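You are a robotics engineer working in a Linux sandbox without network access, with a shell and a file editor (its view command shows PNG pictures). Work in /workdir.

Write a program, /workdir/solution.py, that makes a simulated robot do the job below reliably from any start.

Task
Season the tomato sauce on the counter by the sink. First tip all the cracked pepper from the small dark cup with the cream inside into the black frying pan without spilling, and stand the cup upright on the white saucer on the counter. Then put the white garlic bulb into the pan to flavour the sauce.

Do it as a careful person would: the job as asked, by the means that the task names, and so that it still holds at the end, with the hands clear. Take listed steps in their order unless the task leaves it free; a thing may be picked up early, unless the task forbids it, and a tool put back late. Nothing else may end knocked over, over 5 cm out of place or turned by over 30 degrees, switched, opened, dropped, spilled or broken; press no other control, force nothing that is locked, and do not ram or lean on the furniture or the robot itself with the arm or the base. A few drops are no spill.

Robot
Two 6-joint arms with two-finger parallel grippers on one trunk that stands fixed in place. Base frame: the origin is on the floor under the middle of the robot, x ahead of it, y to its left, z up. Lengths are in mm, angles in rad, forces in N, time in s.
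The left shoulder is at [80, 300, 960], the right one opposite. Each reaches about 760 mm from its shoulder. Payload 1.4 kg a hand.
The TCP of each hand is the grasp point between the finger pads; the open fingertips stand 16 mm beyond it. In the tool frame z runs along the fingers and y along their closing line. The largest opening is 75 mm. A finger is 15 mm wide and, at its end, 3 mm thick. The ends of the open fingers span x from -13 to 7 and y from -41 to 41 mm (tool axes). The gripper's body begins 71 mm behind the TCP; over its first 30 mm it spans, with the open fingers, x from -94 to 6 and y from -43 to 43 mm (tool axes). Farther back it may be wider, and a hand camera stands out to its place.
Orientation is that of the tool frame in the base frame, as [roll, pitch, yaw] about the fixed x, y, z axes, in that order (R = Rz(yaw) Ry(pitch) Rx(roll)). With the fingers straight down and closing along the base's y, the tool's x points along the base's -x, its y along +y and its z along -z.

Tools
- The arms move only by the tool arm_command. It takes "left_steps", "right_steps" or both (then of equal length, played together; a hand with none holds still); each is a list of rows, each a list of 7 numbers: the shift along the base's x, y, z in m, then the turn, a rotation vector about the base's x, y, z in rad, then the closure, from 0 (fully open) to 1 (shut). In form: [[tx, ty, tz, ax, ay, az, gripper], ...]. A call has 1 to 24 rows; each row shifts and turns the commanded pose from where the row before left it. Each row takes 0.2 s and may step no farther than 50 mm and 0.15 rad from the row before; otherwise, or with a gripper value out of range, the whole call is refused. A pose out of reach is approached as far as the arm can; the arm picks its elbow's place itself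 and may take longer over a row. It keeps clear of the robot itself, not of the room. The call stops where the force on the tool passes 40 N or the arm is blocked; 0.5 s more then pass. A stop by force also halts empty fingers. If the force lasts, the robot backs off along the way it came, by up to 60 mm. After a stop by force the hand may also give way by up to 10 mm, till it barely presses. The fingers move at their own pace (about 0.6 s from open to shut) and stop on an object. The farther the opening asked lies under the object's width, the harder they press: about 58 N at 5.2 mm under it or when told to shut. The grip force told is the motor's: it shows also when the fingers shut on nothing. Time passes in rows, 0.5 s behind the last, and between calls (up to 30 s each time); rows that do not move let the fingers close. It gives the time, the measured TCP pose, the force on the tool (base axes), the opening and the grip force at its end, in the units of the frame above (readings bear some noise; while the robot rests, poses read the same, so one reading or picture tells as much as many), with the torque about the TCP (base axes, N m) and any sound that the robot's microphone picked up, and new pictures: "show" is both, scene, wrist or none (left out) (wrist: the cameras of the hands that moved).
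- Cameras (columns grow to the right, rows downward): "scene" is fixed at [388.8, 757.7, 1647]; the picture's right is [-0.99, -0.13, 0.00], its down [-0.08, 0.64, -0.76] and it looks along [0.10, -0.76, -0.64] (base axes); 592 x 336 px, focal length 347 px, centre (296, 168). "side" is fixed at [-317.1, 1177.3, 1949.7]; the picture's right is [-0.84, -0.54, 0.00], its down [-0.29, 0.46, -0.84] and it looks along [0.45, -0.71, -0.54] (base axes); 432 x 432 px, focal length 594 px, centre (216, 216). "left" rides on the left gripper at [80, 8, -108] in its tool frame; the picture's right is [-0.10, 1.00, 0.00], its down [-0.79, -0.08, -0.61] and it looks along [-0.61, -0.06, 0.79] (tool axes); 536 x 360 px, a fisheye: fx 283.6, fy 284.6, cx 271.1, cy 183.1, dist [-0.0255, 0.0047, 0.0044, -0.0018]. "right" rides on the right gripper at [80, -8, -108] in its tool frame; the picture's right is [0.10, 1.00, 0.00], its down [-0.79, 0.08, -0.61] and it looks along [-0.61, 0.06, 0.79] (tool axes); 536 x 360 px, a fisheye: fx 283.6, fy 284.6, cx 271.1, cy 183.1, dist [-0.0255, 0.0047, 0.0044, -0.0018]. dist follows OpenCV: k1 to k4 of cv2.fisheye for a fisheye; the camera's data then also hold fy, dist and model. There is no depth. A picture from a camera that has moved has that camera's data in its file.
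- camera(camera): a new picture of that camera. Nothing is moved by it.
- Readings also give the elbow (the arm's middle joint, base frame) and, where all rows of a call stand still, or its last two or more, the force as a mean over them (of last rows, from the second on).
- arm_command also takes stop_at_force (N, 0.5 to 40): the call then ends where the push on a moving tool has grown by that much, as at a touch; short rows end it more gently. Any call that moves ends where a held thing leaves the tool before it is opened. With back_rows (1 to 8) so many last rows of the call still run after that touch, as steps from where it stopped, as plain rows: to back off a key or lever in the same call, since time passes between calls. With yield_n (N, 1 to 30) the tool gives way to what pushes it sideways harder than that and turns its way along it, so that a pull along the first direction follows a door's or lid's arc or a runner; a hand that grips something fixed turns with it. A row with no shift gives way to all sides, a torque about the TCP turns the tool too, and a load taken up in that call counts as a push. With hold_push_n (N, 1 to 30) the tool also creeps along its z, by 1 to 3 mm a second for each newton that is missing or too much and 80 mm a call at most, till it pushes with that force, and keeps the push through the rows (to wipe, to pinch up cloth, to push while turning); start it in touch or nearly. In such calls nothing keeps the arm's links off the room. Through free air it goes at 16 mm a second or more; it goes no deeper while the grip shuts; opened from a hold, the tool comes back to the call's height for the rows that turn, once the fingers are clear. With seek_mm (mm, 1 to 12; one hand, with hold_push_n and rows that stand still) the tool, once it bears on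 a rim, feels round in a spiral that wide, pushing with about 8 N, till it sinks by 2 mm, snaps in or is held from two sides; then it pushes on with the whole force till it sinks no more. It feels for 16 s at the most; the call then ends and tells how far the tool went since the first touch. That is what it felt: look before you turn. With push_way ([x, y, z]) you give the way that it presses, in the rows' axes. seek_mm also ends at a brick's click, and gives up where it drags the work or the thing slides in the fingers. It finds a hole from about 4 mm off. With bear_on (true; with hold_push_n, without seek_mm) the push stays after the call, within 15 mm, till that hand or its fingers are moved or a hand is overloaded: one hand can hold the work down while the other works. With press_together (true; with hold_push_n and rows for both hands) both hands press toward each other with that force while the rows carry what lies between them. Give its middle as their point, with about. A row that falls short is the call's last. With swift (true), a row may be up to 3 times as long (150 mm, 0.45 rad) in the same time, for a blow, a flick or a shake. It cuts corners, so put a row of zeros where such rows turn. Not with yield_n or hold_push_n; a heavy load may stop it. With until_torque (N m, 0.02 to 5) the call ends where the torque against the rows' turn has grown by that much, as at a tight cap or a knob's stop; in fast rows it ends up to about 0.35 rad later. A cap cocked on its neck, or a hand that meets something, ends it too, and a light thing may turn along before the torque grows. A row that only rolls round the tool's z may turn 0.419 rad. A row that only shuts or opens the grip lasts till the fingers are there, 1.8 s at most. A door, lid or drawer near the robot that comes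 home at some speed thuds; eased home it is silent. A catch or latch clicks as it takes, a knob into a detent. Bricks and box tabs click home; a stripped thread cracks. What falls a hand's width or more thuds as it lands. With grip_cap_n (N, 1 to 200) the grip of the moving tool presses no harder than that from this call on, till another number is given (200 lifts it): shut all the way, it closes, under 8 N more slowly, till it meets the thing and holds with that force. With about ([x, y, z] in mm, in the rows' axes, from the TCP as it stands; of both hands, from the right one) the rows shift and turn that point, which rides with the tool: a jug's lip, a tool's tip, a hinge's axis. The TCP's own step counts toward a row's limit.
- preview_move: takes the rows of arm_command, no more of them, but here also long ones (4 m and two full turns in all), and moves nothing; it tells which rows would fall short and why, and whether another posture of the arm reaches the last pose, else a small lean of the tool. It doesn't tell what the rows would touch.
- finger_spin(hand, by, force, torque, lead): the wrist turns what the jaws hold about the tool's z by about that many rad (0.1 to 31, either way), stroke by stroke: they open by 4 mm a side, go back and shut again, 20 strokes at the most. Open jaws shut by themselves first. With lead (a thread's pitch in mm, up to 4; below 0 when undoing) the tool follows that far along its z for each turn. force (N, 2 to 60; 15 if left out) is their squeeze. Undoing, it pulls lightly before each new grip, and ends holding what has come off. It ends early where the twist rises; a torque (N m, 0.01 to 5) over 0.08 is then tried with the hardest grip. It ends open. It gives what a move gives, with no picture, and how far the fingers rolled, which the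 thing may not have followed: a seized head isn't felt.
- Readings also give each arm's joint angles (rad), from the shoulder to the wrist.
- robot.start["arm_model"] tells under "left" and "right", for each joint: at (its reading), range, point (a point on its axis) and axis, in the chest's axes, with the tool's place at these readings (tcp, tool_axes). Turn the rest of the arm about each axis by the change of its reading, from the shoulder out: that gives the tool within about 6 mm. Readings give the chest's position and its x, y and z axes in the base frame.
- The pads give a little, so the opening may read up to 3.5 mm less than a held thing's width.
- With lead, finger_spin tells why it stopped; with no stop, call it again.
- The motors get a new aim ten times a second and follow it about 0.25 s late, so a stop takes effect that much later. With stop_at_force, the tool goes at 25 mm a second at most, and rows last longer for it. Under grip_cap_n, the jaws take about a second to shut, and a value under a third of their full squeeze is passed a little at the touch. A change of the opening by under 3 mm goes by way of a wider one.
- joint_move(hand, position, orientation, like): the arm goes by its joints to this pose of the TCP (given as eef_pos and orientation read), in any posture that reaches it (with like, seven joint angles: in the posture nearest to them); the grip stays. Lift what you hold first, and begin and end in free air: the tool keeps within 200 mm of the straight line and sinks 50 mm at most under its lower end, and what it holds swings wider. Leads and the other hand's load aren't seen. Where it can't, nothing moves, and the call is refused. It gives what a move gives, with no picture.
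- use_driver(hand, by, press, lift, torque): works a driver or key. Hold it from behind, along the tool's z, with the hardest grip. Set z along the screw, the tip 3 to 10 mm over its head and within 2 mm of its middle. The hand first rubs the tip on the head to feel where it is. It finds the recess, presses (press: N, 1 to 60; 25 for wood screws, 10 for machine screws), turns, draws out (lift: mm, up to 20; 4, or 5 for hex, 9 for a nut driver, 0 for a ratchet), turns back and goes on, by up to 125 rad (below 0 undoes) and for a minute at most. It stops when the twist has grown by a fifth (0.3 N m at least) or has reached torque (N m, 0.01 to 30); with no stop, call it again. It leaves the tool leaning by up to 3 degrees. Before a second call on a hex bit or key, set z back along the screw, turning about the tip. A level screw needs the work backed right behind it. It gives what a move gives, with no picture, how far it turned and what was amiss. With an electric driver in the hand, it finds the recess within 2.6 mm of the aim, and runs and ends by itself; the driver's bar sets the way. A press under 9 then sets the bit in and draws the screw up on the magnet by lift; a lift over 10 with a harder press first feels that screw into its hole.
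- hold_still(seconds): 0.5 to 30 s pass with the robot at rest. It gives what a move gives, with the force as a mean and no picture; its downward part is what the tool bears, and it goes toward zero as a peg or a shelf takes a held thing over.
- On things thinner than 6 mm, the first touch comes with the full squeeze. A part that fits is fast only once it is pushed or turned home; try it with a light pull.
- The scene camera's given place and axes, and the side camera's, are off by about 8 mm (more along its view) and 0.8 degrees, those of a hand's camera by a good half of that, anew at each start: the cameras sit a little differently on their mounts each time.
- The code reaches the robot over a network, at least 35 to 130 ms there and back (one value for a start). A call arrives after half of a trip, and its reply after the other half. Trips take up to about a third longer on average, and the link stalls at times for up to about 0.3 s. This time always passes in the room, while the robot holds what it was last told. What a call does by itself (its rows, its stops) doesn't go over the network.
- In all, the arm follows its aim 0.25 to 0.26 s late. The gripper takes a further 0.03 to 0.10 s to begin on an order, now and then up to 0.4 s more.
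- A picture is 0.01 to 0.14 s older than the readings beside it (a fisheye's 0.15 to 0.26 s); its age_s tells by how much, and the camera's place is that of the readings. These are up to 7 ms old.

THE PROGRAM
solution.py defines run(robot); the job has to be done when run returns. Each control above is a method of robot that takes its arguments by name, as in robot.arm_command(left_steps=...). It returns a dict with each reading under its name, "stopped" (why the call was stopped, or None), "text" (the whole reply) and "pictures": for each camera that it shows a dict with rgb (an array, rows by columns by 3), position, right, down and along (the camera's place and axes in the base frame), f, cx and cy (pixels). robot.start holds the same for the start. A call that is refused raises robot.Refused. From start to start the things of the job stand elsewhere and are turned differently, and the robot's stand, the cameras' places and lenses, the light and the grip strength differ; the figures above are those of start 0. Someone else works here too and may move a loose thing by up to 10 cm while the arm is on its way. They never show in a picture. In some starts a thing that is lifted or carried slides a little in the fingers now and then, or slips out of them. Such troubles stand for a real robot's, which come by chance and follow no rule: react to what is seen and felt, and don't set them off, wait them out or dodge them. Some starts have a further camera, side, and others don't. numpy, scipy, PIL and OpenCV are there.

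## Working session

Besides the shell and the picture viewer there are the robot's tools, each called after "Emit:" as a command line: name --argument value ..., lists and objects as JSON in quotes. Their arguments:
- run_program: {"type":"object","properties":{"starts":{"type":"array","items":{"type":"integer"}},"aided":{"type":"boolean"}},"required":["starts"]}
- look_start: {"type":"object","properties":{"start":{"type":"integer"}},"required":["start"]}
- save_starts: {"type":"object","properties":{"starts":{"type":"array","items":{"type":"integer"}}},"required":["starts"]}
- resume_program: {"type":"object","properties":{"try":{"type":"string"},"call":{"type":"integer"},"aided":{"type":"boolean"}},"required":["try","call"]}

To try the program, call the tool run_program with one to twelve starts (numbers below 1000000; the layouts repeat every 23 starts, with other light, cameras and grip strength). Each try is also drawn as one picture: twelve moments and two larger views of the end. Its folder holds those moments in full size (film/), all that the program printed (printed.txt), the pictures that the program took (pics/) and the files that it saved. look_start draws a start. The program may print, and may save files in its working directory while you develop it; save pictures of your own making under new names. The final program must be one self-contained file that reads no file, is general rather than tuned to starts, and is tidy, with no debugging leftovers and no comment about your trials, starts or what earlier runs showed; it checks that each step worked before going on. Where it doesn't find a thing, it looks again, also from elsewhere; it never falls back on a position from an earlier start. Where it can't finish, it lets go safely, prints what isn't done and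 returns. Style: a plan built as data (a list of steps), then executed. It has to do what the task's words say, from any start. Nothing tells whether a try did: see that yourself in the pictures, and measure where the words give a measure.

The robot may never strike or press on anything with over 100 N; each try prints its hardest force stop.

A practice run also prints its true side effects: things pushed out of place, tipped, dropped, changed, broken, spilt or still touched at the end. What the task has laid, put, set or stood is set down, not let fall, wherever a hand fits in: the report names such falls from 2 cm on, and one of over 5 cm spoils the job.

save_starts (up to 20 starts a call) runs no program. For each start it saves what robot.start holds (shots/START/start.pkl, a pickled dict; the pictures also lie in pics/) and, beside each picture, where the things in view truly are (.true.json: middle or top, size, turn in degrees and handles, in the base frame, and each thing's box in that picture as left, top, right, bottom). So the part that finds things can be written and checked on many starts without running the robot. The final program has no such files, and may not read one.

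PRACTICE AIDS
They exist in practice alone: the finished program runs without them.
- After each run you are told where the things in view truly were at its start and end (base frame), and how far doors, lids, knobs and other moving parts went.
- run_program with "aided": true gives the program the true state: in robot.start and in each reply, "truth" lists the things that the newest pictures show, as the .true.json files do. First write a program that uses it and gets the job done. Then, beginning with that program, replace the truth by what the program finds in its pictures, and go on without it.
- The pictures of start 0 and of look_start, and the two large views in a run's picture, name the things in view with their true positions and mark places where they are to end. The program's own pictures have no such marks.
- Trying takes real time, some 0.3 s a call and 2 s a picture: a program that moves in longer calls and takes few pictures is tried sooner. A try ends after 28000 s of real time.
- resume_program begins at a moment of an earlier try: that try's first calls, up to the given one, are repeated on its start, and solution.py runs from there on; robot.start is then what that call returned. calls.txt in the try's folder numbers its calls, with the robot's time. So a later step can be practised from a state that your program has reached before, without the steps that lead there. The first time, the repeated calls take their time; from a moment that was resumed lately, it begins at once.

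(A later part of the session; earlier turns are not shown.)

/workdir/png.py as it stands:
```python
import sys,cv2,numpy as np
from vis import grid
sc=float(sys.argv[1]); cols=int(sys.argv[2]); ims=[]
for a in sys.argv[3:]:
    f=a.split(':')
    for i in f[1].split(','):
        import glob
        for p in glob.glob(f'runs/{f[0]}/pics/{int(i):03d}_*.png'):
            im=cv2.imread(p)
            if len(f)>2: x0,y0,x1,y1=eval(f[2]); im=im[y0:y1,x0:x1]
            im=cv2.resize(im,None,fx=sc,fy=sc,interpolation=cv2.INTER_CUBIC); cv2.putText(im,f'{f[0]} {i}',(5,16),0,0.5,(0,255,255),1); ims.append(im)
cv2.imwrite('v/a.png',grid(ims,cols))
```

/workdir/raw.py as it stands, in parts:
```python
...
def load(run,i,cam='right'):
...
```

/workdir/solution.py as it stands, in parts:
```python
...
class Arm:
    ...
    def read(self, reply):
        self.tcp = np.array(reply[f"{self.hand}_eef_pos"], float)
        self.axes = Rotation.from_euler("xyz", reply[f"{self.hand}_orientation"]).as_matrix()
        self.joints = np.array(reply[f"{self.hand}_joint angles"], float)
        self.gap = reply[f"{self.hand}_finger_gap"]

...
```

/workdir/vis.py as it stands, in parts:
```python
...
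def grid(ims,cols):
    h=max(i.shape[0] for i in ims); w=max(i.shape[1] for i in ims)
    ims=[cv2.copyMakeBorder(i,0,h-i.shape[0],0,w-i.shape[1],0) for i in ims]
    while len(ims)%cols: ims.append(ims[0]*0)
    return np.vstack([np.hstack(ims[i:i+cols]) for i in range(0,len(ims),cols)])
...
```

Emit:
run_program --starts '[137,138,139,140,141,142,143,144,145,146,147,148]'

```text
start 137: the program ran to its end; ended at 105 s after 63 calls; force stops 0; side effects: none; picture: runs/022_start137/film.png
truly, at the start (base frame, mm): pepper cup middle [732.0, 183.0, 895.0], turned 172.0 degrees; frying pan middle [659.0, -170.0, 928.0], turned -35.0 degrees; saucer middle [470.0, 237.0, 882.0], turned 79.0 degrees; garlic bulb middle [539.0, -310.0, 896.0], turned -90.0 degrees; dishwasher start button middle [312.0, -330.0, 751.0], slid to -0.0 (shut 0.0, open 2.0); lower oven mode dial middle [284.0, -629.0, 989.0], turned to 0.0 degrees (shut 0.0, open 270.0); dishwasher program dial middle [303.0, -50.0, 757.0], turned to 0.0 degrees (shut 0.0, open 240.0)
truly, at the end (base frame, mm): pepper cup middle [471.0, 236.0, 909.0], turned 142.0 degrees; frying pan middle [659.0, -170.0, 928.0], turned -35.0 degrees; saucer middle [470.0, 237.0, 882.0], turned 79.0 degrees; garlic bulb middle [516.0, -120.0, 908.0], turned 17.0 degrees; sponge middle [650.0, 280.0, 886.0]; dishwasher program dial middle [303.0, -50.0, 757.0], turned to 0.0 degrees (shut 0.0, open 240.0); lower oven mode dial middle [284.0, -629.0, 989.0], turned to 0.0 degrees (shut 0.0, open 270.0)
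truly, parts that move: dishwasher start button slides from 0 (shut) to 2 (open) mm: -0 at the start, -0 to -0 on the way, -0 at the end; lower oven mode dial turns from 0 (shut) to 270 (open) degrees: 0 at the start, 0 to 0 on the way, 0 at the end; dishwasher program dial turns from 0 (shut) to 240 (open) degrees: 0 at the start, 0 to 0 on the way, 0 at the end; dishwasher power button slides from 0 (shut) to 2 (open) mm: -0 at the start, -0 to -0 on the way, -0 at the end; dish soap pump slides from 0 (shut) to 13 (open) mm: -0 at the start, -0 to -0 on the way, -0 at the end; tap lever turns from 0 (shut) to 40 (open) degrees: 0 at the start, 0 to 0 on the way, 0 at the end
Done: the pepper is in the pan.
Done: the cup stands on the saucer.
Done: the garlic is in the pan.

start 138: the program ran to its end; ended at 106 s after 63 calls; force stops 0; side effects: none; picture: runs/022_start138/film.png
truly, at the start (base frame, mm): pepper cup middle [636.0, 183.0, 895.0], turned 168.0 degrees; frying pan middle [655.0, -170.0, 928.0], turned -35.0 degrees; saucer middle [460.0, 248.0, 882.0], turned -94.0 degrees; garlic bulb middle [535.0, -310.0, 896.0], turned -90.0 degrees; dishwasher start button middle [412.0, -330.0, 751.0], slid to -0.0 (shut 0.0, open 2.0); dishwasher program dial middle [403.0, -50.0, 757.0], turned to 0.0 degrees (shut 0.0, open 240.0); dishwasher power button middle [412.0, 10.0, 751.0], slid to -0.0 (shut 0.0, open 2.0); lower oven mode dial middle [384.0, -629.0, 989.0], turned to 0.0 degrees (shut 0.0, open 270.0); sponge middle [750.0, 280.0, 886.0]
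truly, at the end (base frame, mm): pepper cup middle [459.0, 253.0, 909.0], turned 175.0 degrees; frying pan middle [655.0, -170.0, 928.0], turned -35.0 degrees; saucer middle [460.0, 248.0, 882.0], turned -94.0 degrees; garlic bulb middle [508.0, -120.0, 908.0], turned 19.0 degrees; dishwasher start button middle [412.0, -330.0, 751.0], slid to -0.0 (shut 0.0, open 2.0); dishwasher program dial middle [403.0, -50.0, 757.0], turned to 0.0 degrees (shut 0.0, open 240.0); dishwasher power button middle [412.0, 10.0, 751.0], slid to -0.0 (shut 0.0, open 2.0); lower oven mode dial middle [384.0, -629.0, 989.0], turned to 0.0 degrees (shut 0.0, open 270.0)
truly, parts that move: dishwasher start button slides from 0 (shut) to 2 (open) mm: -0 at the start, -0 to -0 on the way, -0 at the end; dishwasher program dial turns from 0 (shut) to 240 (open) degrees: 0 at the start, 0 to 0 on the way, 0 at the end; dishwasher power button slides from 0 (shut) to 2 (open) mm: -0 at the start, -0 to -0 on the way, -0 at the end; lower oven mode dial turns from 0 (shut) to 270 (open) degrees: 0 at the start, 0 to 0 on the way, 0 at the end; dish soap pump slides from 0 (shut) to 13 (open) mm: -0 at the start, -0 to -0 on the way, -0 at the end; dishwasher door turns from 0 (shut) to 88 (open) degrees: -0 at the start, -0 to -0 on the way, -0 at the end
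Done: the pepper is in the pan.
Done: the cup stands on the saucer.
Done: the garlic is in the pan.

start 139: the program ran to its end; ended at 102 s after 61 calls; force stops 0; side effects: none; picture: runs/022_start139/film.png
truly, at the start (base frame, mm): pepper cup middle [660.0, 208.0, 895.0], turned -90.0 degrees; frying pan middle [690.0, -82.0, 928.0], turned -35.0 degrees; saucer middle [510.0, 258.0, 882.0], turned -90.0 degrees; garlic bulb middle [570.0, -222.0, 896.0], turned -90.0 degrees; dishwasher start button middle [412.0, -280.0, 751.0], slid to -0.0 (shut 0.0, open 2.0); dishwasher power button middle [412.0, 60.0, 751.0], slid to -0.0 (shut 0.0, open 2.0); dishwasher program dial middle [403.0, 0.0, 757.0], turned to 0.0 degrees (shut 0.0, open 240.0); sponge middle [750.0, 330.0, 886.0]
truly, at the end (base frame, mm): pepper cup middle [509.0, 262.0, 909.0], turned -83.0 degrees; frying pan middle [690.0, -82.0, 928.0], turned -35.0 degrees; saucer middle [510.0, 258.0, 882.0], turned -90.0 degrees; garlic bulb middle [547.0, -41.0, 908.0], turned -113.0 degrees; dishwasher start button middle [412.0, -280.0, 751.0], slid to -0.0 (shut 0.0, open 2.0); dishwasher power button middle [412.0, 60.0, 751.0], slid to -0.0 (shut 0.0, open 2.0); dishwasher program dial middle [403.0, 0.0, 757.0], turned to 0.0 degrees (shut 0.0, open 240.0)
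truly, parts that move: dishwasher start button slides from 0 (shut) to 2 (open) mm: -0 at the start, -0 to -0 on the way, -0 at the end; dishwasher power button slides from 0 (shut) to 2 (open) mm: -0 at the start, -0 to -0 on the way, -0 at the end; dishwasher program dial turns from 0 (shut) to 240 (open) degrees: 0 at the start, 0 to 0 on the way, 0 at the end; lower oven mode dial turns from 0 (shut) to 270 (open) degrees: 0 at the start, 0 to 0 on the way, 0 at the end; dish soap pump slides from 0 (shut) to 13 (open) mm: -0 at the start, -0 to -0 on the way, -0 at the end
Done: the pepper is in the pan.
Done: the cup stands on the saucer.
Done: the garlic is in the pan.

start 140: the program ran to its end; ended at 109 s after 64 calls; force stops 0; side effects: none; picture: runs/022_start140/film.png
truly, at the start (base frame, mm): pepper cup middle [597.0, 177.0, 895.0], turned 101.0 degrees; frying pan middle [627.0, -170.0, 928.0], turned -35.0 degrees; saucer middle [447.0, 170.0, 882.0], turned -90.0 degrees; garlic bulb middle [507.0, -310.0, 896.0], turned -90.0 degrees; dishwasher start button middle [412.0, -330.0, 751.0], slid to -0.0 (shut 0.0, open 2.0); dishwasher program dial middle [403.0, -50.0, 757.0], turned to 0.0 degrees (shut 0.0, open 240.0); dishwasher power button middle [412.0, 10.0, 751.0], slid to -0.0 (shut 0.0, open 2.0); lower oven mode dial middle [384.0, -629.0, 989.0], turned to 0.0 degrees (shut 0.0, open 270.0); sponge middle [750.0, 280.0, 886.0]
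truly, at the end (base frame, mm): pepper cup middle [451.0, 167.0, 909.0], turned 104.0 degrees; frying pan middle [627.0, -170.0, 928.0], turned -35.0 degrees; saucer middle [447.0, 170.0, 882.0], turned -90.0 degrees; garlic bulb middle [497.0, -120.0, 909.0], turned 11.0 degrees; dishwasher start button middle [412.0, -330.0, 751.0], slid to -0.0 (shut 0.0, open 2.0); dishwasher program dial middle [403.0, -50.0, 757.0], turned to 0.0 degrees (shut 0.0, open 240.0); dishwasher power button middle [412.0, 10.0, 751.0], slid to -0.0 (shut 0.0, open 2.0); lower oven mode dial middle [384.0, -629.0, 989.0], turned to 0.0 degrees (shut 0.0, open 270.0)
truly, parts that move: dishwasher start button slides from 0 (shut) to 2 (open) mm: -0 at the start, -0 to -0 on the way, -0 at the end; dishwasher program dial turns from 0 (shut) to 240 (open) degrees: 0 at the start, 0 to 0 on the way, 0 at the end; dishwasher power button slides from 0 (shut) to 2 (open) mm: -0 at the start, -0 to -0 on the way, -0 at the end; lower oven mode dial turns from 0 (shut) to 270 (open) degrees: 0 at the start, 0 to 0 on the way, 0 at the end; dish soap pump slides from 0 (shut) to 13 (open) mm: -0 at the start, -0 to -0 on the way, -0 at the end; dishwasher door turns from 0 (shut) to 88 (open) degrees: -0 at the start, -0 to -0 on the way, -0 at the end
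Done: the pepper is in the pan.
Done: the cup stands on the saucer.
Done: the garlic is in the pan.

start 141: the program ran to its end; ended at 103 s after 63 calls; force stops 0; side effects: none; picture: runs/022_start141/film.png
truly, at the start (base frame, mm): pepper cup middle [610.0, 175.0, 895.0], turned -90.0 degrees; frying pan middle [640.0, -115.0, 928.0], turned -35.0 degrees; saucer middle [460.0, 225.0, 882.0], turned -90.0 degrees; garlic bulb middle [525.0, -264.0, 896.0], turned -90.0 degrees; dishwasher start button middle [362.0, -330.0, 751.0], slid to -0.0 (shut 0.0, open 2.0); dishwasher program dial middle [353.0, -50.0, 757.0], turned to 0.0 degrees (shut 0.0, open 240.0); dishwasher power button middle [362.0, 10.0, 751.0], slid to -0.0 (shut 0.0, open 2.0); sponge middle [700.0, 280.0, 886.0]
truly, at the end (base frame, mm): pepper cup middle [457.0, 229.0, 909.0], turned -90.0 degrees; frying pan middle [640.0, -115.0, 928.0], turned -35.0 degrees; saucer middle [460.0, 225.0, 882.0], turned -90.0 degrees; garlic bulb middle [501.0, -67.0, 908.0], turned -105.0 degrees; dishwasher start button middle [362.0, -330.0, 751.0], slid to -0.0 (shut 0.0, open 2.0); dishwasher program dial middle [353.0, -50.0, 757.0], turned to 0.0 degrees (shut 0.0, open 240.0); dishwasher power button middle [362.0, 10.0, 751.0], slid to -0.0 (shut 0.0, open 2.0); sponge middle [700.0, 280.0, 886.0]
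truly, parts that move: dishwasher start button slides from 0 (shut) to 2 (open) mm: -0 at the start, -0 to -0 on the way, -0 at the end; dishwasher program dial turns from 0 (shut) to 240 (open) degrees: 0 at the start, 0 to 0 on the way, 0 at the end; dishwasher power button slides from 0 (shut) to 2 (open) mm: -0 at the start, -0 to -0 on the way, -0 at the end; dish soap pump slides from 0 (shut) to 13 (open) mm: -0 at the start, -0 to -0 on the way, -0 at the end; dishwasher door turns from 0 (shut) to 88 (open) degrees: -0 at the start, -0 to -0 on the way, -0 at the end
Done: the pepper is in the pan.
Done: the cup stands on the saucer.
Done: the garlic is in the pan.

start 142: the program ran to its end; ended at 110 s after 63 calls; force stops 0; side effects: none; picture: runs/022_start142/film.png
truly, at the start (base frame, mm): pepper cup middle [724.0, 221.0, 895.0], turned 179.0 degrees; frying pan middle [713.0, -120.0, 928.0], turned -35.0 degrees; saucer middle [481.0, 289.0, 882.0], turned -110.0 degrees; garlic bulb middle [593.0, -260.0, 896.0], turned -90.0 degrees; dishwasher start button middle [362.0, -280.0, 751.0], slid to -0.0 (shut 0.0, open 2.0); dishwasher power button middle [362.0, 60.0, 751.0], slid to -0.0 (shut 0.0, open 2.0); dishwasher program dial middle [353.0, 0.0, 757.0], turned to 0.0 degrees (shut 0.0, open 240.0); sponge middle [700.0, 330.0, 886.0]
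truly, at the end (base frame, mm): pepper cup middle [478.0, 291.0, 909.0], turned -154.0 degrees; frying pan middle [713.0, -120.0, 928.0], turned -35.0 degrees; saucer middle [481.0, 289.0, 882.0], turned -110.0 degrees; garlic bulb middle [561.0, -75.0, 907.0], turned 3.0 degrees; dishwasher start button middle [362.0, -280.0, 751.0], slid to -0.0 (shut 0.0, open 2.0); dishwasher power button middle [362.0, 60.0, 751.0], slid to -0.0 (shut 0.0, open 2.0); dishwasher program dial middle [353.0, 0.0, 757.0], turned to 0.0 degrees (shut 0.0, open 240.0); sponge middle [700.0, 330.0, 886.0]
truly, parts that move: dishwasher start button slides from 0 (shut) to 2 (open) mm: -0 at the start, -0 to -0 on the way, -0 at the end; dishwasher power button slides from 0 (shut) to 2 (open) mm: -0 at the start, -0 to -0 on the way, -0 at the end; dishwasher program dial turns from 0 (shut) to 240 (open) degrees: 0 at the start, 0 to 0 on the way, 0 at the end; dish soap pump slides from 0 (shut) to 13 (open) mm: -0 at the start, -0 to -0 on the way, -0 at the end
Done: the pepper is in the pan.
Done: the cup stands on the saucer.
Done: the garlic is in the pan.

start 143: the program ran to its end; ended at 100 s after 62 calls; force stops 0; side effects: none; picture: runs/022_start143/film.png
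truly, at the start (base frame, mm): pepper cup middle [660.0, 184.0, 895.0], turned -90.0 degrees; frying pan middle [690.0, -106.0, 928.0], turned -35.0 degrees; saucer middle [510.0, 234.0, 882.0], turned -90.0 degrees; garlic bulb middle [580.0, -263.0, 896.0], turned -90.0 degrees; dishwasher start button middle [412.0, -330.0, 751.0], slid to -0.0 (shut 0.0, open 2.0); dishwasher program dial middle [403.0, -50.0, 757.0], turned to 0.0 degrees (shut 0.0, open 240.0); dishwasher power button middle [412.0, 10.0, 751.0], slid to -0.0 (shut 0.0, open 2.0); lower oven mode dial middle [384.0, -629.0, 989.0], turned to 0.0 degrees (shut 0.0, open 270.0); sponge middle [750.0, 280.0, 886.0]
truly, at the end (base frame, mm): pepper cup middle [511.0, 236.0, 909.0], turned -87.0 degrees; frying pan middle [690.0, -106.0, 928.0], turned -35.0 degrees; saucer middle [510.0, 234.0, 882.0], turned -90.0 degrees; garlic bulb middle [560.0, -56.0, 909.0], turned -92.0 degrees; dishwasher start button middle [412.0, -330.0, 751.0], slid to -0.0 (shut 0.0, open 2.0); dishwasher program dial middle [403.0, -50.0, 757.0], turned to 0.0 degrees (shut 0.0, open 240.0); dishwasher power button middle [412.0, 10.0, 751.0], slid to -0.0 (shut 0.0, open 2.0); lower oven mode dial middle [384.0, -629.0, 989.0], turned to 0.0 degrees (shut 0.0, open 270.0)
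truly, parts that move: dishwasher start button slides from 0 (shut) to 2 (open) mm: -0 at the start, -0 to -0 on the way, -0 at the end; dishwasher program dial turns from 0 (shut) to 240 (open) degrees: 0 at the start, 0 to 0 on the way, 0 at the end; dishwasher power button slides from 0 (shut) to 2 (open) mm: -0 at the start, -0 to -0 on the way, -0 at the end; lower oven mode dial turns from 0 (shut) to 270 (open) degrees: 0 at the start, 0 to 0 on the way, 0 at the end; dish soap pump slides from 0 (shut) to 13 (open) mm: -0 at the start, -0 to -0 on the way, -0 at the end; dishwasher door turns from 0 (shut) to 88 (open) degrees: -0 at the start, -0 to -0 on the way, -0 at the end
Done: the pepper is in the pan.
Done: the cup stands on the saucer.
Done: the garlic is in the pan.

start 144: the program ran to its end; ended at 105 s after 60 calls; force stops 0; side effects: none; picture: runs/022_start144/film.png
truly, at the start (base frame, mm): pepper cup middle [648.0, 233.0, 895.0], turned -87.0 degrees; frying pan middle [679.0, -120.0, 928.0], turned -35.0 degrees; saucer middle [456.0, 344.0, 882.0], turned 172.0 degrees; garlic bulb middle [559.0, -260.0, 896.0], turned -90.0 degrees; dishwasher start button middle [362.0, -280.0, 751.0], slid to -0.0 (shut 0.0, open 2.0); dishwasher power button middle [362.0, 60.0, 751.0], slid to -0.0 (shut 0.0, open 2.0); dishwasher program dial middle [353.0, 0.0, 757.0], turned to 0.0 degrees (shut 0.0, open 240.0); sponge middle [700.0, 330.0, 886.0]
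truly, at the end (base frame, mm): pepper cup middle [455.0, 346.0, 909.0], turned -117.0 degrees; frying pan middle [679.0, -120.0, 928.0], turned -35.0 degrees; saucer middle [456.0, 344.0, 882.0], turned 172.0 degrees; garlic bulb middle [546.0, -70.0, 909.0], turned 8.0 degrees; dishwasher start button middle [362.0, -280.0, 751.0], slid to -0.0 (shut 0.0, open 2.0); dishwasher power button middle [362.0, 60.0, 751.0], slid to -0.0 (shut 0.0, open 2.0); dishwasher program dial middle [353.0, 0.0, 757.0], turned to 0.0 degrees (shut 0.0, open 240.0); sponge middle [700.0, 330.0, 886.0]
truly, parts that move: dishwasher start button slides from 0 (shut) to 2 (open) mm: -0 at the start, -0 to -0 on the way, -0 at the end; dishwasher power button slides from 0 (shut) to 2 (open) mm: -0 at the start, -0 to -0 on the way, -0 at the end; dishwasher program dial turns from 0 (shut) to 240 (open) degrees: 0 at the start, 0 to 0 on the way, 0 at the end; dish soap pump slides from 0 (shut) to 13 (open) mm: -0 at the start, -0 to -0 on the way, -0 at the end
Done: the pepper is in the pan.
Done: the cup stands on the saucer.
Done: the garlic is in the pan.

start 145: the program ran to its end; ended at 106 s after 60 calls; force stops 0; side effects: none; picture: runs/022_start145/film.png
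truly, at the start (base frame, mm): pepper cup middle [723.0, 229.0, 895.0], turned 80.0 degrees; frying pan middle [708.0, -120.0, 928.0], turned -35.0 degrees; saucer middle [489.0, 319.0, 882.0], turned -101.0 degrees; garlic bulb middle [588.0, -260.0, 896.0], turned -90.0 degrees; dishwasher start button middle [362.0, -280.0, 751.0], slid to -0.0 (shut 0.0, open 2.0); dishwasher power button middle [362.0, 60.0, 751.0], slid to -0.0 (shut 0.0, open 2.0); dishwasher program dial middle [353.0, 0.0, 757.0], turned to 0.0 degrees (shut 0.0, open 240.0); sponge middle [700.0, 330.0, 886.0]
truly, at the end (base frame, mm): pepper cup middle [483.0, 321.0, 909.0], turned 107.0 degrees; frying pan middle [708.0, -120.0, 928.0], turned -35.0 degrees; saucer middle [489.0, 319.0, 882.0], turned -101.0 degrees; garlic bulb middle [564.0, -72.0, 908.0], turned 3.0 degrees; dishwasher start button middle [362.0, -280.0, 751.0], slid to -0.0 (shut 0.0, open 2.0); dishwasher power button middle [362.0, 60.0, 751.0], slid to -0.0 (shut 0.0, open 2.0); dishwasher program dial middle [353.0, 0.0, 757.0], turned to 0.0 degrees (shut 0.0, open 240.0); sponge middle [700.0, 330.0, 886.0]
truly, parts that move: dishwasher start button slides from 0 (shut) to 2 (open) mm: -0 at the start, -0 to -0 on the way, -0 at the end; dishwasher power button slides from 0 (shut) to 2 (open) mm: -0 at the start, -0 to -0 on the way, -0 at the end; dishwasher program dial turns from 0 (shut) to 240 (open) degrees: 0 at the start, 0 to 0 on the way, 0 at the end; dish soap pump slides from 0 (shut) to 13 (open) mm: -0 at the start, -0 to -0 on the way, -0 at the end
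Done: the pepper is in the pan.
Done: the cup stands on the saucer.
Done: the garlic is in the pan.

start 146: the program ran to its end; ended at 100 s after 62 calls; force stops 0; side effects: none; picture: runs/022_start146/film.png
truly, at the start (base frame, mm): pepper cup middle [594.0, 190.0, 895.0], turned 127.0 degrees; frying pan middle [590.0, -162.0, 928.0], turned -35.0 degrees; saucer middle [410.0, 178.0, 882.0], turned -90.0 degrees; garlic bulb middle [470.0, -302.0, 896.0], turned -90.0 degrees; dishwasher start button middle [312.0, -280.0, 751.0], slid to -0.0 (shut 0.0, open 2.0)
truly, at the end (base frame, mm): pepper cup middle [415.0, 175.0, 909.0], turned 136.0 degrees; frying pan middle [590.0, -162.0, 928.0], turned -35.0 degrees; saucer middle [410.0, 178.0, 882.0], turned -90.0 degrees; garlic bulb middle [446.0, -110.0, 908.0], turned -69.0 degrees; sponge middle [650.0, 330.0, 886.0]; dishwasher program dial middle [303.0, 0.0, 757.0], turned to 0.0 degrees (shut 0.0, open 240.0)
truly, parts that move: dishwasher start button slides from 0 (shut) to 2 (open) mm: -0 at the start, -0 to -0 on the way, -0 at the end; dishwasher power button slides from 0 (shut) to 2 (open) mm: -0 at the start, -0 to -0 on the way, -0 at the end; dishwasher program dial turns from 0 (shut) to 240 (open) degrees: 0 at the start, 0 to 0 on the way, 0 at the end; dish soap pump slides from 0 (shut) to 13 (open) mm: -0 at the start, -0 to -0 on the way, -0 at the end; lower oven mode dial turns from 0 (shut) to 270 (open) degrees: 0 at the start, 0 to 0 on the way, 0 at the end
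Done: the pepper is in the pan.
Done: the cup stands on the saucer.
Done: the garlic is in the pan.

start 147: the program ran to its end; ended at 105 s after 62 calls; force stops 0; side effects: none; picture: runs/022_start147/film.png
truly, at the start (base frame, mm): pepper cup middle [660.0, 176.0, 895.0], turned -90.0 degrees; frying pan middle [690.0, -114.0, 928.0], turned -35.0 degrees; saucer middle [510.0, 226.0, 882.0], turned -90.0 degrees; garlic bulb middle [575.0, -263.0, 896.0], turned -90.0 degrees; dishwasher start button middle [412.0, -330.0, 751.0], slid to -0.0 (shut 0.0, open 2.0); dishwasher program dial middle [403.0, -50.0, 757.0], turned to 0.0 degrees (shut 0.0, open 240.0); dishwasher power button middle [412.0, 10.0, 751.0], slid to -0.0 (shut 0.0, open 2.0); lower oven mode dial middle [384.0, -629.0, 989.0], turned to 0.0 degrees (shut 0.0, open 270.0); sponge middle [750.0, 280.0, 886.0]
truly, at the end (base frame, mm): pepper cup middle [509.0, 226.0, 909.0], turned -88.0 degrees; frying pan middle [690.0, -114.0, 928.0], turned -35.0 degrees; saucer middle [510.0, 226.0, 882.0], turned -90.0 degrees; garlic bulb middle [553.0, -66.0, 909.0], turned -110.0 degrees; dishwasher start button middle [412.0, -330.0, 751.0], slid to -0.0 (shut 0.0, open 2.0); dishwasher program dial middle [403.0, -50.0, 757.0], turned to 0.0 degrees (shut 0.0, open 240.0); dishwasher power button middle [412.0, 10.0, 751.0], slid to -0.0 (shut 0.0, open 2.0); lower oven mode dial middle [384.0, -629.0, 989.0], turned to 0.0 degrees (shut 0.0, open 270.0)
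truly, parts that move: dishwasher start button slides from 0 (shut) to 2 (open) mm: -0 at the start, -0 to -0 on the way, -0 at the end; dishwasher program dial turns from 0 (shut) to 240 (open) degrees: 0 at the start, 0 to 0 on the way, 0 at the end; dishwasher power button slides from 0 (shut) to 2 (open) mm: -0 at the start, -0 to -0 on the way, -0 at the end; lower oven mode dial turns from 0 (shut) to 270 (open) degrees: 0 at the start, 0 to 0 on the way, 0 at the end; dish soap pump slides from 0 (shut) to 13 (open) mm: -0 at the start, -0 to -0 on the way, -0 at the end; dishwasher door turns from 0 (shut) to 88 (open) degrees: -0 at the start, -0 to -0 on the way, -0 at the end
Done: the pepper is in the pan.
Done: the cup stands on the saucer.
Done: the garlic is in the pan.

start 148: the program ran to its end; ended at 108 s after 62 calls; force stops 0; side effects: none; picture: runs/022_start148/film.png
truly, at the start (base frame, mm): pepper cup middle [538.0, 214.0, 895.0], turned -87.0 degrees; frying pan middle [554.0, -170.0, 928.0], turned -35.0 degrees; saucer middle [374.0, 170.0, 882.0], turned -90.0 degrees; garlic bulb middle [434.0, -310.0, 896.0], turned -90.0 degrees; sponge middle [650.0, 280.0, 886.0]; dishwasher program dial middle [303.0, -50.0, 757.0], turned to 0.0 degrees (shut 0.0, open 240.0)
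truly, at the end (base frame, mm): pepper cup middle [379.0, 170.0, 909.0], turned -97.0 degrees; frying pan middle [554.0, -170.0, 928.0], turned -35.0 degrees; saucer middle [374.0, 170.0, 882.0], turned -90.0 degrees; garlic bulb middle [425.0, -116.0, 909.0], turned 18.0 degrees; dishwasher start button middle [312.0, -330.0, 751.0], slid to -0.0 (shut 0.0, open 2.0); dishwasher program dial middle [303.0, -50.0, 757.0], turned to 0.0 degrees (shut 0.0, open 240.0); sponge middle [650.0, 280.0, 886.0]; dishwasher power button middle [312.0, 10.0, 751.0], slid to -0.0 (shut 0.0, open 2.0); lower oven mode dial middle [284.0, -629.0, 989.0], turned to 0.0 degrees (shut 0.0, open 270.0)
truly, parts that move: dishwasher program dial turns from 0 (shut) to 240 (open) degrees: 0 at the start, 0 to 0 on the way, 0 at the end; dish soap pump slides from 0 (shut) to 13 (open) mm: -0 at the start, -0 to -0 on the way, -0 at the end; dishwasher power button slides from 0 (shut) to 2 (open) mm: -0 at the start, -0 to -0 on the way, -0 at the end; dishwasher start button slides from 0 (shut) to 2 (open) mm: -0 at the start, -0 to -0 on the way, -0 at the end; lower oven mode dial turns from 0 (shut) to 270 (open) degrees: 0 at the start, 0 to 0 on the way, 0 at the end
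Done: the pepper is in the pan.
Done: the cup stands on the saucer.
Done: the garlic is in the pan.
```

```bash
cd /workdir && cat > endpics.py <<'EOF'
import sys,glob,cv2
from vis import grid
for cam,out in (('left','a'),('right','b')):
    ims=[]
    for r in sorted(glob.glob(f'runs/{sys.argv[1]}_*')):
        f=sorted(glob.glob(f'{r}/pics/*_{cam}.png'))[-1]
        im=cv2.imread(f)[:250]; cv2.putText(im,r[9:]+' '+f.split('/')[-1][:3],(5,240),0,0.6,(0,255,255),2); ims.append(im)
    cv2.imwrite(f'v/{out}.png',grid(ims,3))
EOF
python endpics.py 022
```

```text
(no output)
```

View /workdir/v/a.png

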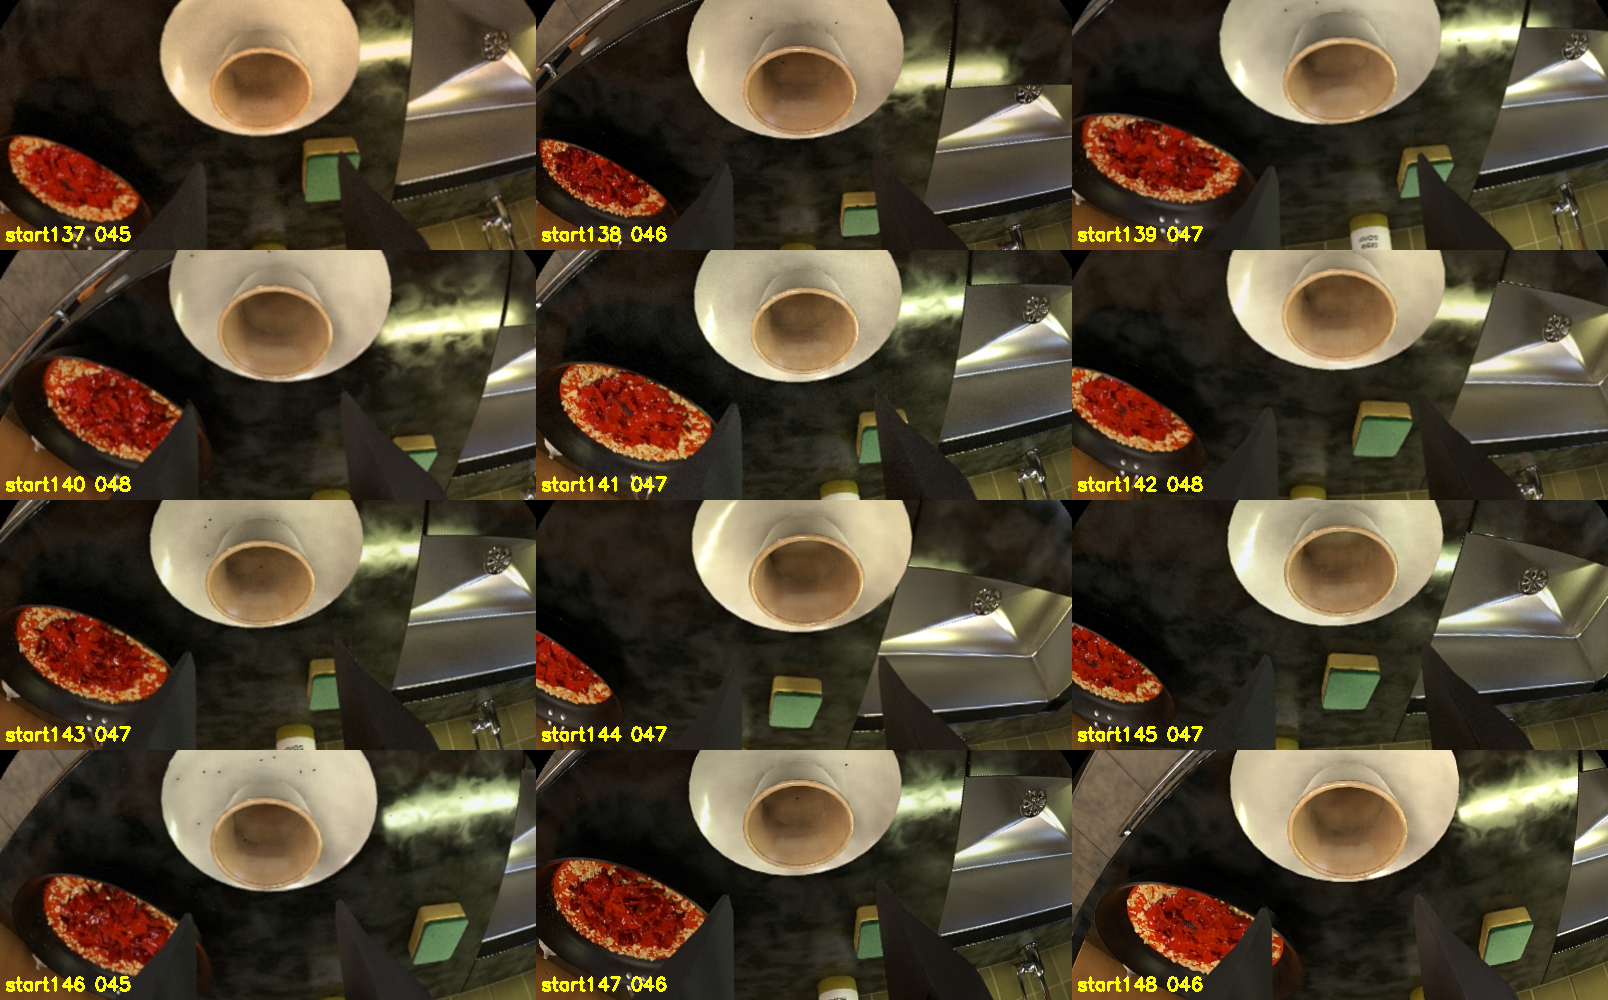

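View /workdir/v/b.png

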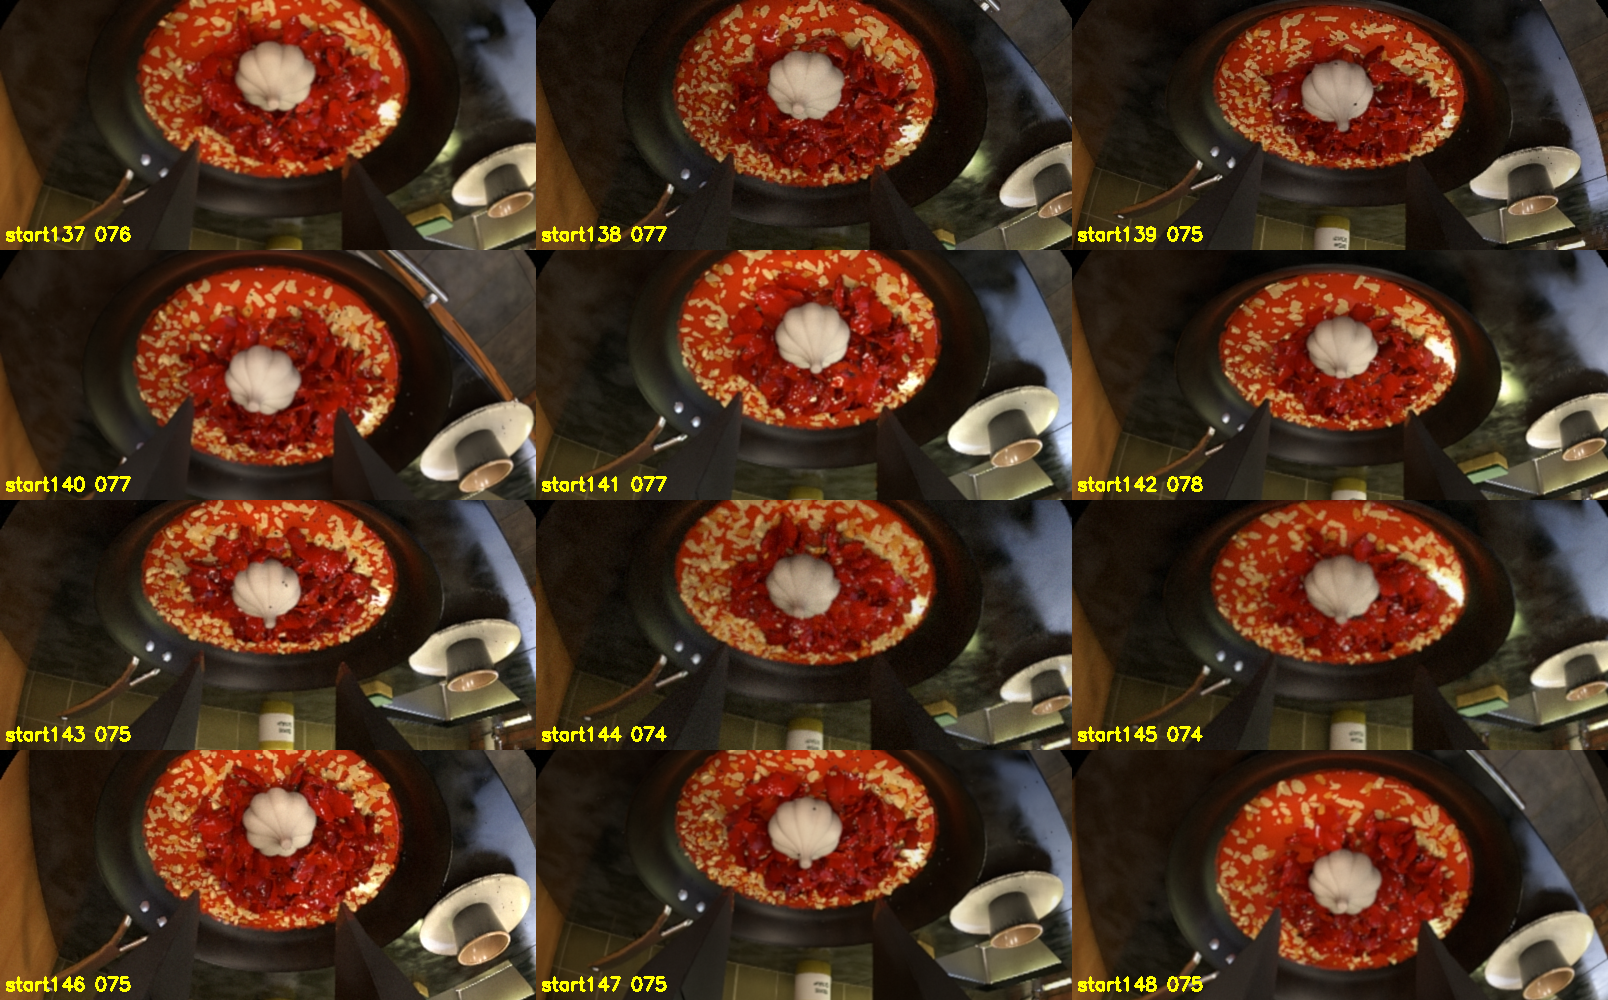

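```bash
cd /workdir && ls runs/022_start146 runs/022_start146/film; ls runs/022_start146/pics | grep png | tr '\n' ' '; cat runs/022_start146/calls.txt | cut -c1-110 | head -40; grep -rli "spil" runs --include=*.txt --include=*.json | head
```

```text
runs/022_start146:
calls.txt
film
film.png
pics
printed.txt
solution.py

runs/022_start146/film:
00_0s.png
01_7s.png
02_20s.png
03_28s.png
04_42s.png
05_48s.png
06_59s.png
07_68s.png
08_81s.png
09_87s.png
10_100s.png
11_100s.png
000_left.png 000_right.png 000_scene.png 000_side.png 002_left.png 005_right.png 007_left.png 012_left.png 016_left.png 017_right.png 021_right.png 029_left.png 032_left.png 040_left.png 045_left.png 047_right.png 050_right.png 057_right.png 070_right.png 075_right.png 1 2.6 s arm_command
2 2.6 s camera
3 6.9 s arm_command
4 7.0 s camera
5 10.0 s arm_command
6 10.1 s camera
7 14.7 s arm_command
8 15.5 s arm_command
9 17.3 s arm_command
10 17.3 s camera
11 19.8 s arm_command
12 20.5 s arm_command
13 20.6 s camera
14 20.7 s camera
15 24.0 s arm_command
16 27.7 s arm_command
17 27.8 s camera
18 33.5 s arm_command
19 37.0 s arm_command
20 42.4 s arm_command
21 43.4 s arm_command
22 46.0 s arm_command
23 46.0 s camera
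24 48.3 s arm_command
25 48.4 s camera
26 50.0 s arm_command
27 50.7 s arm_command
28 51.5 s arm_command
29 52.3 s arm_command
30 53.0 s arm_command
31 53.8 s arm_command
32 53.8 s camera
33 55.9 s arm_command
34 57.5 s arm_command
35 59.3 s arm_command
36 59.3 s camera
37 62.8 s arm_command
38 62.9 s camera
39 67.9 s arm_command
40 68.0 s camera
```

```bash
cd /workdir && python png.py 1.5 2 022_start146:7,12,16,21,29,32
```

```text
(no output)
```

View /workdir/v/a.png

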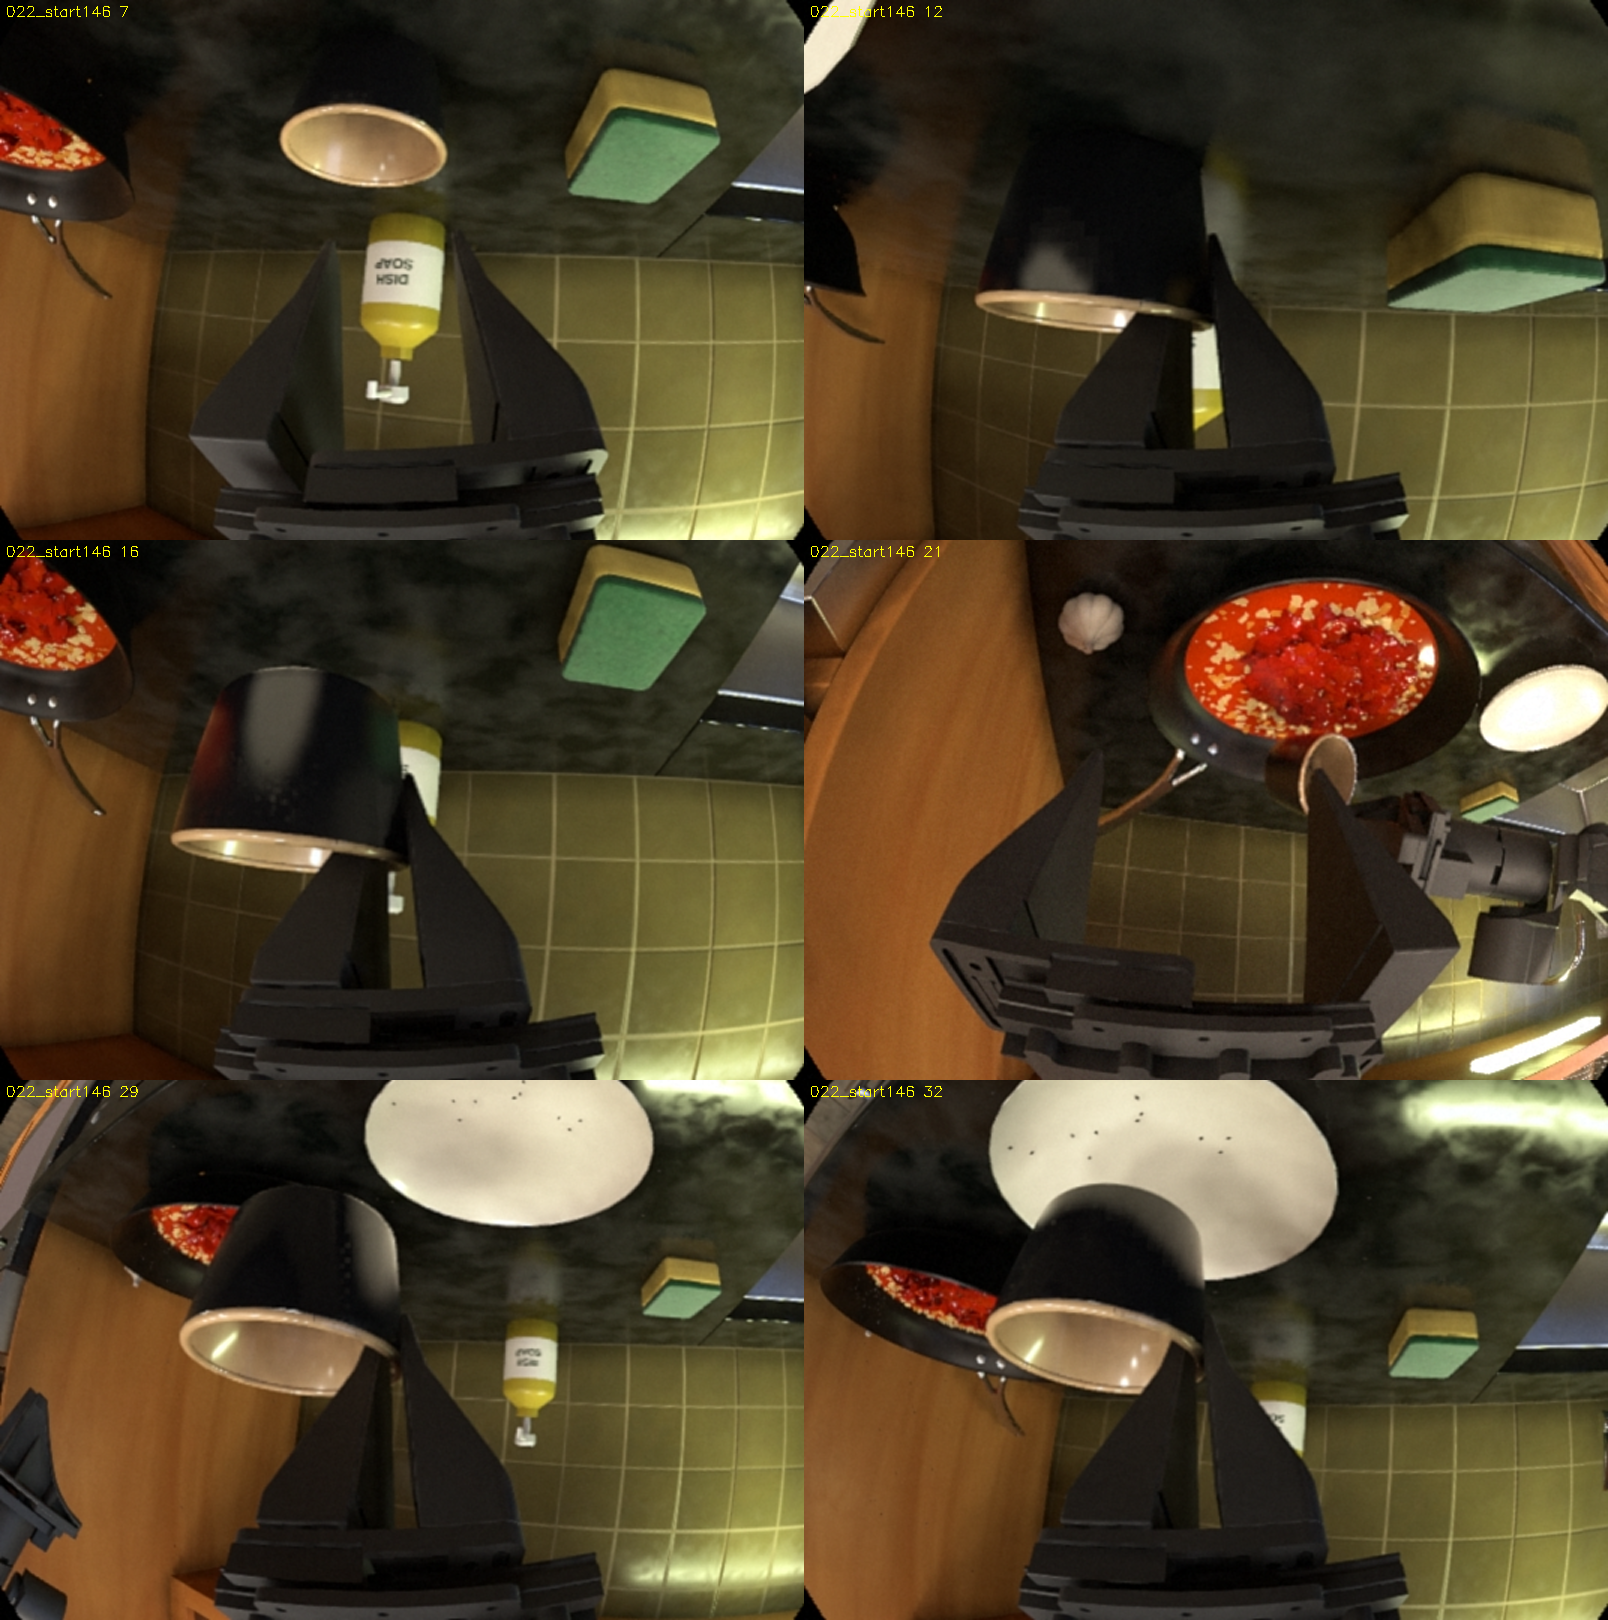

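```bash
cd /workdir && cat > specks.py <<'EOF'
import sys,glob,cv2,numpy as np,re
def count(f):
    im=cv2.imread(f).astype(np.float32); g=cv2.GaussianBlur(im[...,1],(0,0),0.6); b,r=im[...,0],im[...,2]
    cl=cv2.morphologyEx(g,cv2.MORPH_CLOSE,np.ones((7,7),np.uint8))
    m=((cl>110)&(cv2.blur(b,(5,5))>0.62*cv2.blur(r,(5,5)))&(cv2.blur(b,(5,5))<0.98*cv2.blur(r,(5,5)))).astype(np.uint8)
    m=cv2.morphologyEx(m,cv2.MORPH_OPEN,np.ones((25,25),np.uint8)); m=cv2.erode(m,np.ones((5,5),np.uint8))
    n,lab,st,_=cv2.connectedComponentsWithStats(m)
    if n<2 or st[1:,4].max()<9000: return None
    m=lab==1+st[1:,4].argmax()
    sp=((g<0.88*cl)&m).astype(np.uint8); n,_,st,_=cv2.connectedComponentsWithStats(sp)
    return int((st[1:,4]<16).sum())
if __name__=='__main__':
    R={}
    for r in sorted(glob.glob('runs/*')):
        k=int(r[5:8]); s=int(re.search(r'start(\d+)',r)[1])
        if 'def _nopour' in open(r+'/solution.py').read() or k<int(sys.argv[1]): continue
        c=[x for x in (count(f) for f in sorted(glob.glob(r+'/pics/*_left.png'))[4:]) if x is not None]
        if c: R.setdefault(s%23,[]).append(f'{k}/{s}:{max(c)}')
    for l in sorted(R): print(l,*R[l])
EOF
python specks.py 0; python - <<'EOF'
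import pickle,glob
log=pickle.load(open(sorted(glob.glob('/workdir/runs/012_*'))[0]+'/log.pkl','rb'))
T={}
for l in log:
    for t in l.get('truth',[]): T[t['name']]=t
for k in ('pepper cup','frying pan'): print(T[k])
print(list(T))
EOF
ls runs | cut -c1-3 | uniq -c | tr '\n' ' '
```

```text
0 4/0:7 5/0:6 5/23:9 5/46:5 8/0:7 8/23:14 8/46:9 10/115:3 22/138:10
1 6/1:13 8/1:9 10/116:18 11/116:4 12/1:3 22/139:7
2 6/2:6 8/2:8 10/117:15 12/2:2 22/140:10
3 8/3:18 10/118:15 11/118:2 12/118:4 22/141:12
4 6/4:9 8/4:6 10/119:13 22/142:5
5 8/5:11 10/120:20 12/120:4 13/120:19 22/143:10
6 8/6:6 10/121:1 22/144:7
7 8/7:9 10/122:17 22/145:6
8 8/8:9 10/123:7 22/146:18
9 10/124:10 12/124:4 22/147:12
10 6/10:8 8/10:7 14/125:21 22/148:9
11 9/11:8 11/11:1 14/126:7
12 9/12:8 14/127:7
13 9/13:10 10/13:5 14/128:13
14 9/14:10 12/14:2 14/129:10
15 9/15:8 14/130:9
16 9/16:4 10/16:2 14/131:4
17 9/17:6 14/132:14
18 9/18:13 14/133:5
19 9/19:10 12/19:0 14/134:8
20 9/20:4 14/135:8
21 9/21:5 14/136:6
22 9/22:9 22/137:1
{'name': 'pepper cup', 'centre': [655.0, 223.0, 895.0], 'size': [78.0, 76.0, 51.0], 'yaw': 167.0, 'tilt': 0, 'foot_top_z': [870.0, 921.0]}
{'name': 'frying pan', 'centre': [690.0, -82.0, 928.0], 'size': [552.0, 307.0, 115.0], 'yaw': -35.0, 'tilt': 0, 'foot_top_z': [870.0, 985.0], 'handles': [[819.0, -173.0, 966.0]]}
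['pepper cup', 'frying pan', 'saucer', 'garlic bulb', 'dishwasher start button', 'dishwasher power button', 'lower oven mode dial', 'dishwasher program dial', 'sponge', 'dish soap pump', 'dish soap bottle']
      1 003       1 004       3 005       4 006       1 007      12 008      12 009      12 010       4 011       8 012       1 013      12 014       9 017      10 018       6 019       6 020       2 021      12 022 
```

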